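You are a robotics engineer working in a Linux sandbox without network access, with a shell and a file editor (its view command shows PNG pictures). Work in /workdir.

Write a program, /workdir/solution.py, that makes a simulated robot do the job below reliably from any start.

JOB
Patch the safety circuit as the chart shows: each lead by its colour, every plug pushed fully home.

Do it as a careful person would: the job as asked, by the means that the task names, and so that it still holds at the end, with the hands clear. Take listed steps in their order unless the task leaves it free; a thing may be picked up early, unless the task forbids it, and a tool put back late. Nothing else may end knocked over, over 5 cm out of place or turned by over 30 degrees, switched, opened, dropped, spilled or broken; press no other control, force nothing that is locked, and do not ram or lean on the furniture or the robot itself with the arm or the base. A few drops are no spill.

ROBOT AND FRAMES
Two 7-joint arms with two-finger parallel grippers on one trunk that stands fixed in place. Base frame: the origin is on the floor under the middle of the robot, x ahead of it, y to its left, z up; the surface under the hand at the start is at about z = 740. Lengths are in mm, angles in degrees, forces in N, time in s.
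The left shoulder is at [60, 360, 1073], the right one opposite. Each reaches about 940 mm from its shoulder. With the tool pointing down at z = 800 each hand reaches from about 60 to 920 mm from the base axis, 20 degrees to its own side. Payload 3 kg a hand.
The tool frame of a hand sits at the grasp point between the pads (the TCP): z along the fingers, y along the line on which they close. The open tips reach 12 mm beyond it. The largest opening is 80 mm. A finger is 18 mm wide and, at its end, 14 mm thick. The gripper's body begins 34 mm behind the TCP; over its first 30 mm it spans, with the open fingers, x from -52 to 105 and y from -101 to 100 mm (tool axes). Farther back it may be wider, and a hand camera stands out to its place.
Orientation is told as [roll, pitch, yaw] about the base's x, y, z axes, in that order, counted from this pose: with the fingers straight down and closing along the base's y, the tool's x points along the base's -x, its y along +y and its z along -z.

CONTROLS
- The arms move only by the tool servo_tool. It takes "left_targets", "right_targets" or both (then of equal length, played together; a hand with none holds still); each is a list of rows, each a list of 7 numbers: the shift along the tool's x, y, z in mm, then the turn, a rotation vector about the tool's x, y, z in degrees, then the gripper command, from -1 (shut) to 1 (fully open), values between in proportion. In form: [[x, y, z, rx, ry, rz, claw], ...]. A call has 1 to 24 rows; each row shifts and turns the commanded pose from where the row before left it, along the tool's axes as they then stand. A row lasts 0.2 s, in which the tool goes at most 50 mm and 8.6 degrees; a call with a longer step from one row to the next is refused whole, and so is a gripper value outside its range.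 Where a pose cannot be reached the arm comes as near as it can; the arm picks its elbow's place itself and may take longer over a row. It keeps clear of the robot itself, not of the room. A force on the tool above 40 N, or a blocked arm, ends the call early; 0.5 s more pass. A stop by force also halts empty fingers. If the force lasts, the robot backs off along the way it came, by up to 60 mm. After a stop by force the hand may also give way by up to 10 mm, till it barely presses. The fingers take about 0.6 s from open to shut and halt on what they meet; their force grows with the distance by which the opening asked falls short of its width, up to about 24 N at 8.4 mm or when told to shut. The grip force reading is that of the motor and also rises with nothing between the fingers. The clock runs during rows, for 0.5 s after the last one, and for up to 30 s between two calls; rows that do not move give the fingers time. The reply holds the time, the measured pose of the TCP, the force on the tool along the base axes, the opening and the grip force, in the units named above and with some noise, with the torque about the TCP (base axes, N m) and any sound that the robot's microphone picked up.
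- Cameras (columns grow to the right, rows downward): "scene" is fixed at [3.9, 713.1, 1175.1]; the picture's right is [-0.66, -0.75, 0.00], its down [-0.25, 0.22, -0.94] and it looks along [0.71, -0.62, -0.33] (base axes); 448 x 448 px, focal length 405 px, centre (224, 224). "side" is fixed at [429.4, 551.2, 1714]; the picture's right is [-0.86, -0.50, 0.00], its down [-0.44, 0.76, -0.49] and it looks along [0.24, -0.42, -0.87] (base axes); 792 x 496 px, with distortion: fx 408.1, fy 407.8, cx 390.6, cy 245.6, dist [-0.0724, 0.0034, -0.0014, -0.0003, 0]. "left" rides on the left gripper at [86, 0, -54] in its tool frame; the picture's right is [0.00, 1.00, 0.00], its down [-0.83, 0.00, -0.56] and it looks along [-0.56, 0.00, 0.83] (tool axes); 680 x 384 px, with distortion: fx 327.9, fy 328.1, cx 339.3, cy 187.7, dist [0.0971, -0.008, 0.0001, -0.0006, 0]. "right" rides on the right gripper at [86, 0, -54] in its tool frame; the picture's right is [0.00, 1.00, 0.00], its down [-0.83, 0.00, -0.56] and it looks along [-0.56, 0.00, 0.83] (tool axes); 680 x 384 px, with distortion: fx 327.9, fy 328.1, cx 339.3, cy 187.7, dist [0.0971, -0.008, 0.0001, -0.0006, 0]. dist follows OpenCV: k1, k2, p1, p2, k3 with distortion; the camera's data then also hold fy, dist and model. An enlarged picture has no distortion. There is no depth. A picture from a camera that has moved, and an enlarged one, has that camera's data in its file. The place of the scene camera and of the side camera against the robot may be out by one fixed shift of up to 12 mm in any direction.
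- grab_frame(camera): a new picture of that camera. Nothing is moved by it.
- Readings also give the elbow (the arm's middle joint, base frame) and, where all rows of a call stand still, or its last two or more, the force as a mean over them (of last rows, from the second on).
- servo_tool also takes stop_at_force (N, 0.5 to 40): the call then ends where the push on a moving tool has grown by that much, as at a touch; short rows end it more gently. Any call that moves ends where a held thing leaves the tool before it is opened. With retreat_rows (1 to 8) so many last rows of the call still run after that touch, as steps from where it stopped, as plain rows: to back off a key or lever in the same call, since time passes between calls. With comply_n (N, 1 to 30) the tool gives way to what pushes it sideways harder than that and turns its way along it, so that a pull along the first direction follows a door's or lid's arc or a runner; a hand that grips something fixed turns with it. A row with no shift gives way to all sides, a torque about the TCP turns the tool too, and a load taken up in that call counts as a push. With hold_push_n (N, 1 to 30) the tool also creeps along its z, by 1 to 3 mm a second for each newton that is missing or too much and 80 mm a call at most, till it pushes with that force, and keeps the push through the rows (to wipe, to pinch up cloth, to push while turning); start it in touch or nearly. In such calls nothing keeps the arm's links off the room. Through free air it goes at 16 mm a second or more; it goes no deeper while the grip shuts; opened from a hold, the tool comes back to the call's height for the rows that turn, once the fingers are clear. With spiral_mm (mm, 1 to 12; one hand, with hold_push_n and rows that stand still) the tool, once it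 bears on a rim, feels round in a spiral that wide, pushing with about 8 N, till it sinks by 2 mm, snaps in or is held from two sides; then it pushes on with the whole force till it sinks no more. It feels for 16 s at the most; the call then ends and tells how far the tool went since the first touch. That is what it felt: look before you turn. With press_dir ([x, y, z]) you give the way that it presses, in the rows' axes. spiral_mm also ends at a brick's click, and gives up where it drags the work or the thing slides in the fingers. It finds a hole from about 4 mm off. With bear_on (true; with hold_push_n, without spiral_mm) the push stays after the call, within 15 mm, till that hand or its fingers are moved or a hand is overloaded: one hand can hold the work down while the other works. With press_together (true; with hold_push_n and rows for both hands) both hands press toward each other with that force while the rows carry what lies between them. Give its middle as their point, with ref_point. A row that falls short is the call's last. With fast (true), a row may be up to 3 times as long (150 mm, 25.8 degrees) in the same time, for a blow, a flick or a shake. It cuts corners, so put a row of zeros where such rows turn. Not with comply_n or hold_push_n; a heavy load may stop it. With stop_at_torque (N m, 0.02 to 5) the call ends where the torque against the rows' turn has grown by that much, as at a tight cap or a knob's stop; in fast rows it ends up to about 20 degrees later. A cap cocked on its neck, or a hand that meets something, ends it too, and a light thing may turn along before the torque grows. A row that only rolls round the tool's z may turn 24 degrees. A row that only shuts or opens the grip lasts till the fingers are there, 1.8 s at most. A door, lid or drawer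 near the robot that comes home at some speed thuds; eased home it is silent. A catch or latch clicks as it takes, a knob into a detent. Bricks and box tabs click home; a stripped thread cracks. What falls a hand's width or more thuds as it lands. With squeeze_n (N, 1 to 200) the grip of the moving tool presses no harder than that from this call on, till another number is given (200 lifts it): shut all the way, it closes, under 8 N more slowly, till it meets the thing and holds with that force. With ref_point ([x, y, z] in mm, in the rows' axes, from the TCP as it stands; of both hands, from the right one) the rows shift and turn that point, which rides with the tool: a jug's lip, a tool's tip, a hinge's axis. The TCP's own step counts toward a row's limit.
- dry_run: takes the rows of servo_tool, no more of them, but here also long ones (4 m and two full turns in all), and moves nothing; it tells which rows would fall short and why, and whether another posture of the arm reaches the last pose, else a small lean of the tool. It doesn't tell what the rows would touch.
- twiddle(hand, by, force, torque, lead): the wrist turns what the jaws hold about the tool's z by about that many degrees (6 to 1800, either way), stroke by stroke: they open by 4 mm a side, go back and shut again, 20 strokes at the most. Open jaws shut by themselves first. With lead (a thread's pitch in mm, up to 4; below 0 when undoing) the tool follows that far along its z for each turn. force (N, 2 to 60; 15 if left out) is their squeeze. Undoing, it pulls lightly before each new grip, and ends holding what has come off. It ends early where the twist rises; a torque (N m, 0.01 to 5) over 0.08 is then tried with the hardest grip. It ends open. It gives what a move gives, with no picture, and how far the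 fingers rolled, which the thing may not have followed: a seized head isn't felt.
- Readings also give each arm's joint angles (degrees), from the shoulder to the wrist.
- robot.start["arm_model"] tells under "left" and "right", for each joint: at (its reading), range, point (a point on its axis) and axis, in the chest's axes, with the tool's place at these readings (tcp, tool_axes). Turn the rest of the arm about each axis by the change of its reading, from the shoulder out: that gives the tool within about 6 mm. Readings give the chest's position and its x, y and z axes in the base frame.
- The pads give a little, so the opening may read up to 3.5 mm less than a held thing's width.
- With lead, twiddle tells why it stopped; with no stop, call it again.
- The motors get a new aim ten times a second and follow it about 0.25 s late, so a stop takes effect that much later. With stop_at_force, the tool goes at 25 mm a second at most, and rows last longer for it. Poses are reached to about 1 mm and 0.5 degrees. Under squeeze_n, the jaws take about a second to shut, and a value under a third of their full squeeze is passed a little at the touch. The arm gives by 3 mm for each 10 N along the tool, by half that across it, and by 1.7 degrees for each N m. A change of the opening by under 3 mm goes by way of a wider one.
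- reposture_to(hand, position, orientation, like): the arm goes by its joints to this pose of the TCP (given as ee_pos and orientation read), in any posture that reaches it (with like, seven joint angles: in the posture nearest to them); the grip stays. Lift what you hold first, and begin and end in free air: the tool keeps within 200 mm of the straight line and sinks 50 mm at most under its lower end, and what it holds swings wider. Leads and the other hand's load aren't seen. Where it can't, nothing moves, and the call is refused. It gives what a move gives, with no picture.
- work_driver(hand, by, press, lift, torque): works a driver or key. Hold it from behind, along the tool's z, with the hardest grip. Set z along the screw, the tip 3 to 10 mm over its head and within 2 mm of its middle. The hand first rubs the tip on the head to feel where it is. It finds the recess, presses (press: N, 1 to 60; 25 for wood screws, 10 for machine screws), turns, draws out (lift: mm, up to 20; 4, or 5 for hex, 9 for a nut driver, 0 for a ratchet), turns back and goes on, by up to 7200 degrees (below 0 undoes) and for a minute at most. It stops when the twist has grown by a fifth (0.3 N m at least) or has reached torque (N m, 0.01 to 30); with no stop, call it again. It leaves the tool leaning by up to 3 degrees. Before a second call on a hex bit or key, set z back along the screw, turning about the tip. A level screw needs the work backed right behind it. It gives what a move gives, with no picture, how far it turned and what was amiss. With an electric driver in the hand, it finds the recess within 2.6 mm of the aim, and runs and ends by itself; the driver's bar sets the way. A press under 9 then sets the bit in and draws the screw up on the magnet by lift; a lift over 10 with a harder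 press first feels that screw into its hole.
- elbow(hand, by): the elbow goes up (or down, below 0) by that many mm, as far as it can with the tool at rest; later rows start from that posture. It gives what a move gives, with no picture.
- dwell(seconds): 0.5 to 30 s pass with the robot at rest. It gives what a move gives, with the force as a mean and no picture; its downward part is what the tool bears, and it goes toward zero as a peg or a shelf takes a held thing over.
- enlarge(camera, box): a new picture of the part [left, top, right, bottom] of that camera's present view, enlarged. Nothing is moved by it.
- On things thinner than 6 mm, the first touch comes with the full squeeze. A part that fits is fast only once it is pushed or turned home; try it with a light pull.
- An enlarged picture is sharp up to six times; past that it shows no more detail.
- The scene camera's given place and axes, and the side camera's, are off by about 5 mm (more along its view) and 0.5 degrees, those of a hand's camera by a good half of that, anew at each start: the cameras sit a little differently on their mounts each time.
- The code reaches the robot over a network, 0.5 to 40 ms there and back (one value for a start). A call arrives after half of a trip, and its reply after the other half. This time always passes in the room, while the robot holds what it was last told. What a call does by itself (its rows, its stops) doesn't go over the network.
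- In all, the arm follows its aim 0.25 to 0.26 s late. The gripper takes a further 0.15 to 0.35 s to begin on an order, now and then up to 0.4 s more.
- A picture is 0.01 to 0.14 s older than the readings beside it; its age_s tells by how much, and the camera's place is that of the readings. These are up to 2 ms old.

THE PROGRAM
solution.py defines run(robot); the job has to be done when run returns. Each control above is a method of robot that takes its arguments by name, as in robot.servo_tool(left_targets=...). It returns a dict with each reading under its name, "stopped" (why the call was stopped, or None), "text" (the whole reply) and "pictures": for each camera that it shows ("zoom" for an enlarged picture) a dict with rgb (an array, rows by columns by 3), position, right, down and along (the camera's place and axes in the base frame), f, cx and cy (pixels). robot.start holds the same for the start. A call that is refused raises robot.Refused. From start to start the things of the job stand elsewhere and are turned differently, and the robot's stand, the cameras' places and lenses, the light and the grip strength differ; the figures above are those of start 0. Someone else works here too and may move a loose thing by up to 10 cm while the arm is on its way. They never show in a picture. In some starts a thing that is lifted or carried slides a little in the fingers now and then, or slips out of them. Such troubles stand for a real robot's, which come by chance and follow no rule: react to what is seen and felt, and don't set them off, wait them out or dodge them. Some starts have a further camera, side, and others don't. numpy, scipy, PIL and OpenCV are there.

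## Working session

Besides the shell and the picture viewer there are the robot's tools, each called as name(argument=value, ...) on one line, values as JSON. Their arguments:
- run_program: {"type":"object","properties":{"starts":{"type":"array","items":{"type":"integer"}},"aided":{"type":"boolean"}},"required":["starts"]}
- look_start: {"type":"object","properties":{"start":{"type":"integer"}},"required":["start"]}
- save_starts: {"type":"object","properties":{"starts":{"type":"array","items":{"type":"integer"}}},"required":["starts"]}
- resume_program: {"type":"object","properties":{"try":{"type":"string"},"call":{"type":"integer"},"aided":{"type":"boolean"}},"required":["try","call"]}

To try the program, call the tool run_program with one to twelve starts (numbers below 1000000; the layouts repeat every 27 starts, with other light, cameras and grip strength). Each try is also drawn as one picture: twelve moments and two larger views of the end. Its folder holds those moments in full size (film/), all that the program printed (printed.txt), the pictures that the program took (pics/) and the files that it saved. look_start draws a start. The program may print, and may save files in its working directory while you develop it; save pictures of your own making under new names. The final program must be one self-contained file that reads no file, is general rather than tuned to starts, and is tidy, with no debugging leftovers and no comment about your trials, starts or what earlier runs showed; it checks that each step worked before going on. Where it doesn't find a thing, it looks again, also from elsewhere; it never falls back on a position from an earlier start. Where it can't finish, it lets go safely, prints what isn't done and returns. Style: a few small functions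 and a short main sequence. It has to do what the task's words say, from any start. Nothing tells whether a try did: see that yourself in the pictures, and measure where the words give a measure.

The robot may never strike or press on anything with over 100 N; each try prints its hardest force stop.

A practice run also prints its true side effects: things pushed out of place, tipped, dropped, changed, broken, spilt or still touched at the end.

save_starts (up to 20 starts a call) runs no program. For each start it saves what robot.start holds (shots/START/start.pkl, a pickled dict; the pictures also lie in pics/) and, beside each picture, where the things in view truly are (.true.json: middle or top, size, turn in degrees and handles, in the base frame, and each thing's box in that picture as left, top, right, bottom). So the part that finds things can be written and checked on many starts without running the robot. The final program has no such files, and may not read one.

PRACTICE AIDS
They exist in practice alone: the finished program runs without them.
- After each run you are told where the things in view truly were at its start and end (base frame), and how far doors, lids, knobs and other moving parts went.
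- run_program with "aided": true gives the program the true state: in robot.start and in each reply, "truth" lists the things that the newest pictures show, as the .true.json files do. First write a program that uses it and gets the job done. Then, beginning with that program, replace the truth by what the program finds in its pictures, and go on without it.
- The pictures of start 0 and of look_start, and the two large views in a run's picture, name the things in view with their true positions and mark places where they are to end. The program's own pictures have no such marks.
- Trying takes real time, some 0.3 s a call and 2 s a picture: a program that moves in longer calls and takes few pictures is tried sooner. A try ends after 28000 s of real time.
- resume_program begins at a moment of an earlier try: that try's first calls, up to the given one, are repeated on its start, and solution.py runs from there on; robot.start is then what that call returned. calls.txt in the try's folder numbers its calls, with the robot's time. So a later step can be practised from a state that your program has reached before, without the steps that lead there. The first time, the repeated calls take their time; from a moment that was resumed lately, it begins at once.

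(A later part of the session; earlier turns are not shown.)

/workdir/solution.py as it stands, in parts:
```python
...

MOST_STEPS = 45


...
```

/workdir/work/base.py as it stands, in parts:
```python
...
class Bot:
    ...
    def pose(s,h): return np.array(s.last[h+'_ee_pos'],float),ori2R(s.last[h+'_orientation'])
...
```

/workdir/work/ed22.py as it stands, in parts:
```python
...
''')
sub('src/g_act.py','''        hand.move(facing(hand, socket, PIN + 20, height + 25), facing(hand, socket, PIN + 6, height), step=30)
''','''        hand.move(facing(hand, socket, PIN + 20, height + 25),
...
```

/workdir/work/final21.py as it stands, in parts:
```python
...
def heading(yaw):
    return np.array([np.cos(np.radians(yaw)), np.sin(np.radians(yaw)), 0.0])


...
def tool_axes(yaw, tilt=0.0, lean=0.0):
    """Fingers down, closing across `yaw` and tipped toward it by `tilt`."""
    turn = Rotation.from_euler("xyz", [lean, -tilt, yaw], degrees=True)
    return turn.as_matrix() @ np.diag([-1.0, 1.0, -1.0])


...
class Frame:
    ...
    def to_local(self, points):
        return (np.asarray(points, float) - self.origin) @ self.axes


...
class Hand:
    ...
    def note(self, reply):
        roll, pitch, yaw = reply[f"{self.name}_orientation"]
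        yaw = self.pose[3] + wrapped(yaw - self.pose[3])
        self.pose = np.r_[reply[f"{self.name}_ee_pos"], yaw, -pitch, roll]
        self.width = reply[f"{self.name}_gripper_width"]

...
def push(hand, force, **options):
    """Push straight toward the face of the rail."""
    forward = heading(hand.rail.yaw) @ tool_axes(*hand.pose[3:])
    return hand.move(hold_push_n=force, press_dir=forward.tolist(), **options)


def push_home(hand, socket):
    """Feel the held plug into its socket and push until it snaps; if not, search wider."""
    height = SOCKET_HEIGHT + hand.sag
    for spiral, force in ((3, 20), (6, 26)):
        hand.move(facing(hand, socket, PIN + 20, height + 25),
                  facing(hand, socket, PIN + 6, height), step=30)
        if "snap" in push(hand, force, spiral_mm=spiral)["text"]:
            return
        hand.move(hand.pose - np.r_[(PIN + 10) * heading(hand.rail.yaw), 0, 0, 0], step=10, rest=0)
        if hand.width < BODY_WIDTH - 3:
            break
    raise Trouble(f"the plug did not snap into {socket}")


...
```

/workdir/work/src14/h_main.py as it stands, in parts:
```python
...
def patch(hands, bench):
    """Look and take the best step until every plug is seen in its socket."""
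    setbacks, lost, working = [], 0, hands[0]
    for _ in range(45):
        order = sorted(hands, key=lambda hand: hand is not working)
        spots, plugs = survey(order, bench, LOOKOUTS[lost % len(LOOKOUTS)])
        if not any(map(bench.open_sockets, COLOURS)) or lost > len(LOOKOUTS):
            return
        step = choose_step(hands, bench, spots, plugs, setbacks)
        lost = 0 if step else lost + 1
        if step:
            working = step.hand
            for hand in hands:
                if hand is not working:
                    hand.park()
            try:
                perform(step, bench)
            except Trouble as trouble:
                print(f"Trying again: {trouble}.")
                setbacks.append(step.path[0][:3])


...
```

```bash
cd /workdir; cp work/final21.py solution.py; tail -32 runs/022_start783527/calls.txt | tr '\n' ';'; echo; ls runs/022_start783527 runs/022_start783527/pics; echo; cat runs/0{15,16,17,18,19,20}_*/log.txt | grep "first touch" | sed -E 's/.*hand\): //; s/; the commanded.*\[.[a-z ]*since the first touch: \[[^]]*\].//' | sort | uniq -c | sort -rn | head -20
```

```text
164 377.3 s servo_tool;165 383.2 s servo_tool;166 384.4 s servo_tool;167 385.8 s servo_tool;168 392.0 s servo_tool;169 393.6 s servo_tool;170 394.7 s servo_tool;171 397.7 s servo_tool;172 397.7 s grab_frame;173 401.4 s servo_tool;174 401.4 s grab_frame;175 401.9 s dry_run;176 404.4 s servo_tool;177 409.2 s servo_tool;178 409.2 s grab_frame;179 411.4 s servo_tool;180 413.9 s servo_tool;181 416.5 s servo_tool;182 418.4 s servo_tool;183 419.3 s servo_tool;184 422.9 s servo_tool;185 424.4 s servo_tool;186 439.5 s servo_tool;187 440.8 s servo_tool;188 442.0 s servo_tool;189 444.7 s servo_tool;190 444.8 s grab_frame;191 444.8 s enlarge;192 448.9 s servo_tool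;193 450.4 s servo_tool;194 452.9 s servo_tool;195 454.3 s servo_tool;
runs/022_start783527:
before.png
calls.txt
film
film.png
pics
printed.txt
solution.py

runs/022_start783527/pics:
229_left.json
229_left.png
230_zoom.json
230_zoom.png

    549 it sank and bears again, or is held from two sides, 'heard: snap']
     13 it sank and bears again, or is held from two sides]
      1 it sank and bears again, or is held from two sides; the commanded pose is now th ['ince the first touch: [13.9, -1.3, -0.8]', 'heard: snap']
      1 it sank and bears again, or is held from two sides; the commanded pose is now th ['ince the first touch: [13.7, -0.5, -1.3]', 'heard: snap']
      1 it sank and bears again, or is held from two sides; the commanded pose is now th ['ince the first touch: [13.6, -2.3, -1.0]', 'heard: snap']
      1 it sank and bears again, or is held from two sides; the commanded pose is now th ['ince the first touch: [13.5, -2.2, -0.6]', 'heard: snap']
      1 it sank and bears again, or is held from two sides; the commanded pose is now th ['ince the first touch: [13.5, -0.1, -1.6]', 'heard: snap']
      1 it sank and bears again, or is held from two sides; the commanded pose is now th ['ince the first touch: [13.0, -0.2, -1.2]', 'heard: snap']
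      1 it sank and bears again, or is held from two sides; the commanded pose is now t ['ince the first touch: [14.1, -2.2, -1.0]', 'heard: snap']
      1 it sank and bears again, or is held from two sides; the commanded pose is now t ['ince the first touch: [13.9, -0.3, -1.2]', 'heard: snap']
      1 it sank and bears again, or is held from two sides; the commanded pose is now t ['ince the first touch: [13.8, -3.2, -0.1]', 'heard: snap']
      1 it sank and bears again, or is held from two sides; the commanded pose is now t ['ince the first touch: [13.8, -2.0, -1.4]', 'heard: snap']
      1 it sank and bears again, or is held from two sides; the commanded pose is now t ['ince the first touch: [12.6, -0.5, -0.2]', 'heard: snap']
      1      t496 right [ -33.1 -164.3   32.9] w12.9  ['since the first touch: [0.1, -2.9, -0.9]']
      1      t259 right [ -25.1 -217.    36.3] w13.2  [' since the first touch: [0.0, 0.1, -3.3]']
      1      t244 right [ -33.1 -158.9   37.1] w12.8  ['t since the first touch: [0.0, 1.6, 1.7]']
```

View /workdir/runs/022_start783527/film.png

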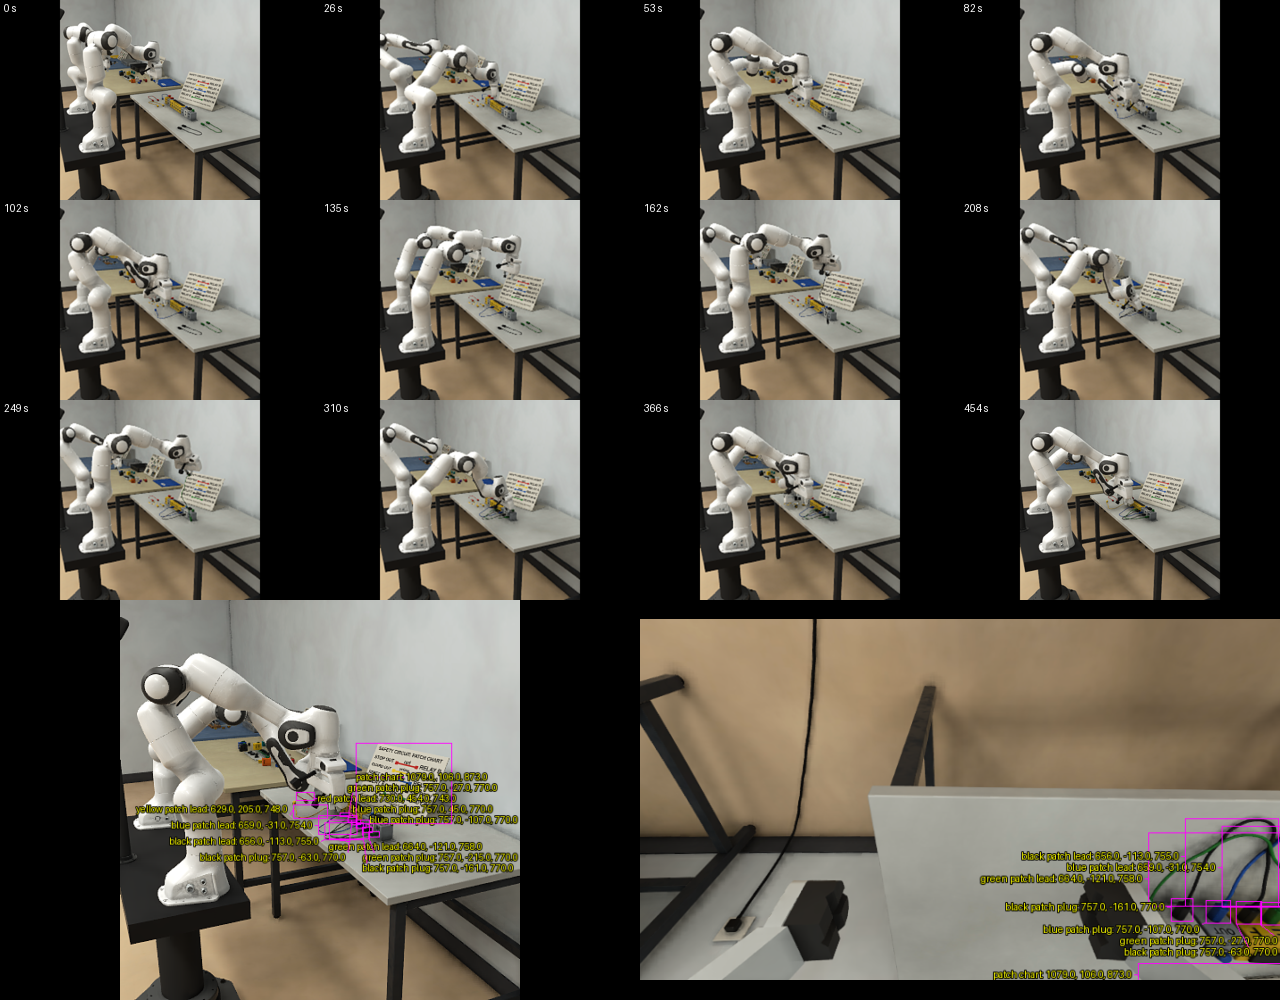

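```bash
cd /workdir; cat > work/dur.py <<'E'
import glob,re,numpy as np
rows=[]
for d in sorted(glob.glob('runs/01[5-9]_*')+glob.glob('runs/020_*')):
    try: log=open(d+'/log.txt').read().split('\n')
    except: continue
    calls=[(float(l.split()[1]),l.split()[3]) for l in open(d+'/calls.txt') if len(l.split())>3]
    T=np.array([c[0] for c in calls])
    for l in log:
        if 'first touch' in l:
            t=int(re.search(r't(\d+) ',l).group(1))
            c=[i for i in range(1,len(T)) if abs(T[i]-t)<=0.56]
            if not c: continue
            i=max(c,key=lambda i:T[i]-T[i-1])
            rows.append((T[i]-T[i-1],'snap' in l,d[5:],re.sub(r'stopped in row.*?\[\'','STOP [',l.strip())[:150]))
rows.sort(reverse=True)
D=np.array([r[0] for r in rows if r[1]])
print(len(D),np.percentile(D,[5,25,50,75,90,95,99,100]).round(1))
for r in rows[:32]: print(f'{r[0]:.1f}',*r[1:])
E
python3 work/dur.py
```

```text
560 [ 3.8  4.6  5.1  5.8  6.8  8.  11.6 16.8]
18.2 False 019_start103 t259 right [ -25.1 -217.    36.3] w13.2  [' since the first touch: [0.0, 0.1, -3.3]']
17.6 False 018_start3003 t244 right [ -33.1 -158.9   37.1] w12.8  ['t since the first touch: [0.0, 1.6, 1.7]']
17.3 False 018_start5005 t496 right [ -33.1 -164.3   32.9] w12.9  ['since the first touch: [0.1, -2.9, -0.9]']
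16.8 True 016_start24 t414 right [-15.4 -27.5  39.3] w13.2 STOP [ since the first touch: [7.9, -0.4, 1.6]', 'heard: snap']
15.7 True 016_start22 t173 right [-16.9 -26.8  42.3] w13.1 STOP [t since the first touch: [6.9, 0.0, 3.6]', 'heard: snap']
14.1 True 016_start23 t284 left [-21.5  80.7  41.8] w12.7 STOP [ since the first touch: [5.9, -0.1, 2.8]', 'heard: snap']
13.4 True 019_start105 t94 left [ -18.3 -107.5   38.5] w13.4 STOP [since the first touch: [15.2, 1.4, -3.6]', 'heard: snap']
12.5 True 016_start13 t557 right [ -17.  -214.2   39.7] w13.3 STOP [t since the first touch: [9.0, 0.6, 2.7]', 'heard: snap']
12.4 True 019_start101 t237 right [-18.4 -26.9  39.9] w13.2 STOP [t since the first touch: [6.8, 0.1, 2.7]', 'heard: snap']
12.3 False 018_start12012 t227 left [-21.3 159.5  41.7] w13.2 STOP [ since the first touch: [3.5, -0.8, 3.8]']
11.4 False 019_start106 t208 right [-21.  -63.1  37.7] w13.1 STOP [t since the first touch: [6.3, 1.2, 2.1]']
11.0 True 018_start9009 t464 left [-18.2 215.4  39.7] w13.2 STOP [t since the first touch: [6.6, 0.3, 0.0]', 'heard: snap']
10.4 True 019_start107 t616 left [-18.7 214.8  40. ] w12.8 STOP [ since the first touch: [5.8, -0.5, 0.2]', 'heard: snap']
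10.0 True 018_start3003 t548 left [-17.1 214.7  41.7] w12.8 STOP [since the first touch: [13.9, -1.3, 4.6]', 'heard: snap']
10.0 True 015_start8 t472 right [ -17.1 -215.1   39.3] w13.1 STOP [ since the first touch: [5.8, -0.4, 0.2]', 'heard: snap']
9.9 True 016_start16 t147 left [-16.9  46.2  39.4] w13.1 STOP [t since the first touch: [6.6, 0.8, 0.5]', 'heard: snap']
9.9 True 016_start24 t537 right [ -17.8 -161.6   38.6] w13.3 STOP [ since the first touch: [6.7, -0.4, 0.2]', 'heard: snap']
9.7 True 020_start27001 t302 left [-18.2 214.3  40.9] w12.7 STOP [ since the first touch: [5.7, -0.1, 0.3]', 'heard: snap']
9.7 True 015_start12 t756 left [-19.4 117.1  40.3] w13.1 STOP [ since the first touch: [13.8, 4.6, 1.9]', 'heard: snap']
9.5 True 016_start18 t162 right [-20.1 -62.9  38.6] w13.1 STOP [ since the first touch: [5.5, -0.2, 0.3]', 'heard: snap']
9.4 True 020_start297023 t166 left [-20.7 160.6  40.4] w13.2 STOP [ since the first touch: [5.8, -0.4, 0.4]', 'heard: snap']
9.4 True 019_start102 t530 left [-19.2  80.5  40.8] w12.9 STOP [ since the first touch: [5.7, -0.3, 0.3]', 'heard: snap']
9.4 True 015_start3 t200 right [-21.5 -63.1  40.4] w13.5 STOP [ since the first touch: [6.0, -0.3, 1.0]', 'heard: snap']
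9.3 True 019_start104 t113 left [ -17.3 -106.9   41.5] w12.9 STOP [ since the first touch: [5.7, -0.4, 0.3]', 'heard: snap']
9.2 True 018_start2002 t557 left [-20.8 214.4  38.8] w13.6 STOP [ since the first touch: [6.0, -0.4, 0.3]', 'heard: snap']
9.1 True 019_start106 t716 left [-17.4 213.7  39.4] w13.1 STOP [ since the first touch: [6.0, -0.4, 0.1]', 'heard: snap']
9.1 True 016_start19 t377 left [-18.  160.4  40.3] w12.9 STOP [ since the first touch: [6.0, -0.2, 0.2]', 'heard: snap']
8.9 True 018_start12012 t178 left [-20.4 116.1  38.9] w13.3 STOP [ since the first touch: [6.2, -0.6, 0.5]', 'heard: snap']
8.7 True 020_start135009 t149 left [-17.5  44.4  39.9] w13.0 STOP [ since the first touch: [6.0, -0.3, 0.5]', 'heard: snap']
8.6 True 020_start297023 t289 left [-20.6  80.7  39.4] w13.1 STOP [ since the first touch: [6.2, -0.5, 0.4]', 'heard: snap']
8.4 True 020_start54003 t123 left [-18.8  44.5  40.7] w13.2 STOP [ since the first touch: [5.8, -0.5, 0.4]', 'heard: snap']
8.4 True 019_start103 t320 right [ -13.9 -215.3   35.1] w13.4 STOP [since the first touch: [13.7, 0.7, -2.9]', 'heard: snap']
```

```bash
cd /workdir; cat work/final21.py > solution.py; cat >> solution.py <<'E'


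_ph, COUNT = push_home, [0]
MOST_STEPS = 5


def push_home(hand, socket):
    _ph(hand, socket)
    x = lambda: round(float(hand.rail.to_local(hand.pose[:3])[0]), 1)
    COUNT[0] += 1
    print(socket, "seated at", x())
    forward = heading(hand.rail.yaw) @ tool_axes(*hand.pose[3:])

    def shift(d, n=1):
        rows = [np.r_[d * forward, 0, 0, 0, -1].tolist()] * n + [[0.0] * 6 + [-1]] * 2
        r = hand.robot.servo_tool(**{f"{hand.name}_targets": rows})
        hand.note(r)
        return r
    shift(-1.0, 6)
    trace = []
    for _ in range(30):
        r = shift(0.4)
        trace.append((x(), round(r[f"{hand.name}_mean force"][0], 1)))
        if "snap" in r["text"]:
            break
    print("  ", trace[-12:], "snap" in r["text"])
    if COUNT[0] % 2 == 0:
        r = push(hand, 20, rest=6)
        print("   pushed again:", x(), r[f"{hand.name}_mean force"], r["stopped"], "snap" in r["text"])
E
```

```text
(no output)
```

run_program(starts=[783527])

```text
start 783527: the program ran to its end; ended at 448 s after 273 calls; force stops 0; side effects: none; picture: runs/023_start783527/film.png
truly, at the start (base frame, mm): yellow patch lead middle [687.0, 280.0, 743.0]; yellow patch plug middle [675.0, 185.0, 747.0], turned -32.0 degrees; yellow patch plug middle [726.0, 176.0, 747.0], turned 160.0 degrees; red patch lead middle [730.0, 454.0, 743.0]; red patch plug middle [696.0, 352.0, 747.0], turned -2.0 degrees; red patch plug middle [748.0, 348.0, 747.0], turned -135.0 degrees; blue patch lead middle [870.0, 456.0, 743.0]; blue patch plug middle [806.0, 369.0, 747.0], turned -116.0 degrees; blue patch plug middle [855.0, 349.0, 747.0], turned -51.0 degrees; green patch lead middle [855.0, -441.0, 743.0]; green patch plug middle [817.0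, -340.0, 747.0], turned -115.0 degrees; green patch plug middle [869.0, -335.0, 747.0], turned -17.0 degrees; black patch lead middle [689.0, -421.0, 743.0]; black patch plug middle [624.0, -336.0, 747.0], turned -98.0 degrees; black patch plug middle [671.0, -315.0, 747.0], turned 0.0 degrees
truly, at the end (base frame, mm): yellow patch lead middle [687.0, 280.0, 743.0]; yellow patch plug middle [675.0, 185.0, 747.0], turned -32.0 degrees; yellow patch plug middle [726.0, 176.0, 747.0], turned 160.0 degrees; red patch lead middle [730.0, 454.0, 743.0]; red patch plug middle [696.0, 352.0, 747.0], turned -2.0 degrees; red patch plug middle [748.0, 348.0, 747.0], turned -135.0 degrees; blue patch lead middle [659.0, -31.0, 754.0]; blue patch plug middle [757.0, -107.0, 770.0], turned -44.0 degrees; blue patch plug middle [757.0, 45.0, 770.0], turned 75.0 degrees; green patch lead middle [855.0, -441.0, 743.0]; green patch plug middle [817.0, -340.0, 747.0], turned -115.0 degrees; green patch plug middle [869.0, -335.0, 747.0], turned -17.0 degrees; black patch lead middle [655.0, -112.0, 755.0]; black patch plug middle [757.0, -63.0, 770.0], turned -77.0 degrees; black patch plug middle [757.0, -161.0, 770.0], turned -101.0 degrees
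RESET OUT seated at -18.3
   [(-18.2, -9.3), (-18.2, -13.9), (-18.2, -13.8), (-18.2, -18.9), (-18.2, -18.9), (-18.2, -19.1), (-18.2, -18.9), (-18.1, -18.9), (-18.1, -24.4), (-18.1, -22.9), (-18.0, -30.4), (-18.0, -29.8)] False
RESET OUT seated at -17.9
   [(-18.0, -7.9), (-18.0, -8.2), (-17.7, -12.4), (-17.7, -13.6), (-17.7, -18.1), (-17.6, -22.2), (-17.6, -22.7), (-17.6, -21.8), (-17.6, -23.1), (-17.6, -23.1), (-17.6, -23.3), (-17.6, -23.0)] False
   pushed again: -17.6 [-19.84, 5.89, 3.26] None False
RELAY C seated at -14.8
   [(-14.6, -9.1), (-14.6, -10.0), (-14.6, -10.1), (-14.6, -10.2), (-14.6, -9.1), (-14.5, -14.2), (-14.5, -16.3), (-14.5, -17.3), (-14.5, -19.6), (-14.5, -19.6), (-14.5, -19.6), (-14.5, -19.3)] False
RELAY F seated at -16.2
   [(-16.2, -8.4), (-16.2, -8.9), (-16.2, -11.9), (-16.2, -13.8), (-16.1, -16.1), (-16.1, -15.8), (-16.1, -15.8), (-16.1, -18.9), (-16.1, -17.5), (-16.1, -17.1), (-16.1, -19.9), (-16.1, -20.1)] False
   pushed again: -16.1 [-19.89, -3.04, 4.88] None False
MOTOR IN seated at -19.5
   [(-19.4, -8.0), (-19.4, -9.8), (-19.4, -10.6), (-19.4, -10.5), (-19.4, -10.5), (-19.4, -12.4), (-19.3, -11.9), (-19.3, -11.8), (-19.3, -14.4), (-19.3, -19.5), (-19.3, -21.1), (-19.2, -21.4)] False
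Not done: red in STOP OUT, red in RELAY B, yellow in GUARD OUT, yellow in RELAY A, green in RELAY E, green in READY IN.
```

```bash
cd /workdir; python3 - <<'E'
s=open('solution.py').read()
s=s.replace('MOST_STEPS = 5\n','MOST_STEPS = 4\n').replace('shift(-1.0, 6)','shift(-1.0, 11); print("   out", x())').replace('range(30):\n        r = shift(0.4)','range(45):\n        r = shift(0.4)').replace('trace[-12:]','" ".join(f"{a}:{b}" for a, b in trace)')
s=s.replace('''        if "snap" in r["text"]:
            break
    print''','''        if "snap" in r["text"] or trace[-1][1] < -22:
            break
    print''')
open('solution.py','w').write(s)
E
tail -32 solution.py
```

```text
        print(f"Stopped: {trouble}.")
    missing = bench.missing() if bench else ["all ten plugs"]
    print(f"Not done: {', '.join(missing)}." if missing else "All ten plugs are home.")


_ph, COUNT = push_home, [0]
MOST_STEPS = 4


def push_home(hand, socket):
    _ph(hand, socket)
    x = lambda: round(float(hand.rail.to_local(hand.pose[:3])[0]), 1)
    COUNT[0] += 1
    print(socket, "seated at", x())
    forward = heading(hand.rail.yaw) @ tool_axes(*hand.pose[3:])

    def shift(d, n=1):
        rows = [np.r_[d * forward, 0, 0, 0, -1].tolist()] * n + [[0.0] * 6 + [-1]] * 2
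        r = hand.robot.servo_tool(**{f"{hand.name}_targets": rows})
        hand.note(r)
        return r
    shift(-1.0, 11); print("   out", x())
    trace = []
    for _ in range(45):
        r = shift(0.4)
        trace.append((x(), round(r[f"{hand.name}_mean force"][0], 1)))
        if "snap" in r["text"] or trace[-1][1] < -22:
            break
    print("  ", " ".join(f"{a}:{b}" for a, b in trace), "snap" in r["text"])
    if COUNT[0] % 2 == 0:
        r = push(hand, 20, rest=6)
        print("   pushed again:", x(), r[f"{hand.name}_mean force"], r["stopped"], "snap" in r["text"])
```

run_program(starts=[783527])

```text
start 783527: the program ran to its end; ended at 380 s after 229 calls; force stops 0; side effects: none; picture: runs/024_start783527/film.png
truly, at the start (base frame, mm): yellow patch lead middle [687.0, 280.0, 743.0]; yellow patch plug middle [675.0, 185.0, 747.0], turned -32.0 degrees; yellow patch plug middle [726.0, 176.0, 747.0], turned 160.0 degrees; red patch lead middle [730.0, 454.0, 743.0]; red patch plug middle [696.0, 352.0, 747.0], turned -2.0 degrees; red patch plug middle [748.0, 348.0, 747.0], turned -135.0 degrees; blue patch lead middle [870.0, 456.0, 743.0]; blue patch plug middle [806.0, 369.0, 747.0], turned -116.0 degrees; blue patch plug middle [855.0, 349.0, 747.0], turned -51.0 degrees; green patch lead middle [855.0, -441.0, 743.0]; green patch plug middle [817.0, -340.0, 747.0], turned -115.0 degrees; green patch plug middle [869.0, -335.0, 747.0], turned -17.0 degrees; black patch lead middle [689.0, -421.0, 743.0]; black patch plug middle [624.0, -336.0, 747.0], turned -98.0 degrees; black patch plug middle [671.0, -315.0, 747.0], turned 0.0 degrees
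truly, at the end (base frame, mm): yellow patch lead middle [687.0, 280.0, 743.0]; yellow patch plug middle [675.0, 185.0, 747.0], turned -32.0 degrees; yellow patch plug middle [726.0, 176.0, 747.0], turned 160.0 degrees; red patch lead middle [730.0, 454.0, 743.0]; red patch plug middle [696.0, 352.0, 747.0], turned -2.0 degrees; red patch plug middle [748.0, 348.0, 747.0], turned -135.0 degrees; blue patch lead middle [659.0, -31.0, 754.0]; blue patch plug middle [756.0, -107.0, 770.0], turned -78.0 degrees; blue patch plug middle [757.0, 45.0, 770.0], turned -66.0 degrees; green patch lead middle [855.0, -441.0, 743.0]; green patch plug middle [817.0, -340.0, 747.0], turned -115.0 degrees; green patch plug middle [869.0, -335.0, 747.0], turned -17.0 degrees; black patch lead middle [655.0, -112.0, 756.0]; black patch plug middle [756.0, -63.0, 770.0], turned -124.0 degrees; black patch plug middle [757.0, -161.0, 770.0], turned -122.0 degrees
RESET OUT seated at -19.5
   out -30.0
   -30.0:-0.1 -30.0:-0.7 -29.5:-2.2 -29.5:-0.3 -29.5:-0.3 -29.6:-0.6 -29.0:-3.0 -28.7:-3.7 -26.9:-1.8 -26.9:-1.1 -26.5:-2.5 -26.5:-0.5 -26.2:-3.3 -26.2:-3.0 -26.0:-3.8 -25.4:-4.0 -25.0:-6.5 -25.0:-6.4 -24.5:-7.5 -23.8:-9.0 -23.8:-9.0 -23.3:-10.2 -23.3:-10.2 -23.3:-10.2 -22.0:-8.2 -21.8:-8.1 -21.8:-8.0 -20.6:-7.3 True
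RELAY C seated at -19.0
   out -28.2
   -28.4:-0.1 -28.4:-0.6 -28.3:-0.9 -28.3:-1.6 -28.0:-3.4 -28.0:-2.9 -26.6:-2.8 -26.6:-2.1 -25.6:-2.8 -25.1:-3.1 -25.1:-3.6 -25.1:-3.6 -24.3:-4.7 -24.3:-4.2 -24.3:-5.1 -23.8:-6.9 -23.8:-6.4 -23.9:-6.4 -23.7:-7.3 -22.6:-9.3 -22.6:-7.9 -22.6:-8.0 -22.3:-10.4 -20.9:-7.5 -20.9:-8.0 -19.5:-7.9 -19.5:-7.6 -18.6:-8.0 -18.6:-7.6 -18.6:-7.5 -18.6:-8.0 -18.6:-8.3 -18.6:-11.6 -18.6:-11.5 -18.6:-13.5 -18.5:-16.8 -18.6:-17.8 -18.5:-18.8 -18.5:-20.4 -18.5:-20.2 -18.5:-23.5 False
   pushed again: -18.5 [-20.72, 5.05, 3.19] None False
RELAY F seated at -19.5
   out -30.0
   -29.7:-2.2 -29.6:-2.2 -29.4:-2.6 -28.6:-3.6 -28.6:-3.3 -26.8:-2.1 -26.8:-0.8 -26.8:-0.1 -26.1:-2.7 -26.1:-2.7 -26.1:-2.9 -26.1:-3.0 -26.1:-2.9 -25.8:-4.6 -25.6:-5.3 -25.3:-6.2 -24.4:-7.3 -23.9:-8.6 -23.9:-8.6 -23.9:-9.2 -23.4:-9.8 -23.4:-10.3 -23.4:-10.3 -21.9:-7.9 -21.9:-7.7 -21.1:-8.0 -21.1:-7.0 -20.8:-8.1 -20.6:-8.0 True
MOTOR IN seated at -21.7
   out -32.1
   -32.1:0.3 -32.0:-2.5 -32.0:-2.3 -30.9:-3.6 -30.9:-2.3 -30.9:-2.8 -29.4:-1.7 -29.3:-2.6 -28.3:-2.7 -28.1:-3.5 -28.1:-3.2 -27.9:-3.7 -27.1:-5.5 -26.6:-6.7 -26.6:-6.0 -26.4:-7.9 -26.4:-8.1 -26.4:-8.1 -26.3:-7.9 -26.3:-7.7 -25.9:-8.9 -25.9:-9.1 -25.6:-9.9 -25.5:-10.6 -23.2:-8.1 -23.2:-7.7 -22.1:-7.8 True
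   pushed again: -21.7 [-18.58, -3.73, 3.88] None False
Not done: red in STOP OUT, red in RELAY B, yellow in GUARD OUT, yellow in RELAY A, green in RELAY E, green in READY IN.
```

```bash
cd /workdir/work; python3 - <<'E'
p='src/g_act.py'; s=open(p).read()
old='''    """Feel the held plug into its socket and push until it snaps; if not, search wider."""
'''
new='''    """Feel the held plug into its socket and push until it snaps; if not, search wider.
    The snap comes just short of home, so a steady push follows it."""
'''
assert s.count(old)==1; s=s.replace(old,new)
old='''spiral_mm=spiral)["text"]:
            return
'''
new='''spiral_mm=spiral)["text"]:
            push(hand, force, rest=6)
            return
'''
assert s.count(old)==1; s=s.replace(old,new)
open(p,'w').write(s)
E
./mk.sh final; cp ../solution.py final25.py; diff final21.py final25.py; md5sum ../solution.py
python3 - <<'E'
import glob,re
used={int(re.search(r'start(\d+)',d).group(1)) for d in glob.glob('/workdir/runs/*')}
L=[1,3,5,7,9,11,13,15,17,19,21,23]; M=[0,2,4,6,8,10,12,14,16,24,25,26]
for base,ls in ((1500,L),(2700,M)):
    s=[27*(base+k*2711)+l for k,l in enumerate(ls)]; print(s,[x%27 for x in s],set(s)&used)
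E
```

```text
1136 ../solution.py
922c922,923
<     """Feel the held plug into its socket and push until it snaps; if not, search wider."""
---
>     """Feel the held plug into its socket and push until it snaps; if not, search wider.
>     The snap comes just short of home, so a steady push follows it."""
927a929
>             push(hand, force, rest=6)
43aacdf0bfa5e397e48c437e31b0b36a  ../solution.py
[40501, 113700, 186899, 260098, 333297, 406496, 479695, 552894, 626093, 699292, 772491, 845690] [1, 3, 5, 7, 9, 11, 13, 15, 17, 19, 21, 23] set()
[72900, 146099, 219298, 292497, 365696, 438895, 512094, 585293, 658492, 731697, 804895, 878093] [0, 2, 4, 6, 8, 10, 12, 14, 16, 24, 25, 26] set()
```

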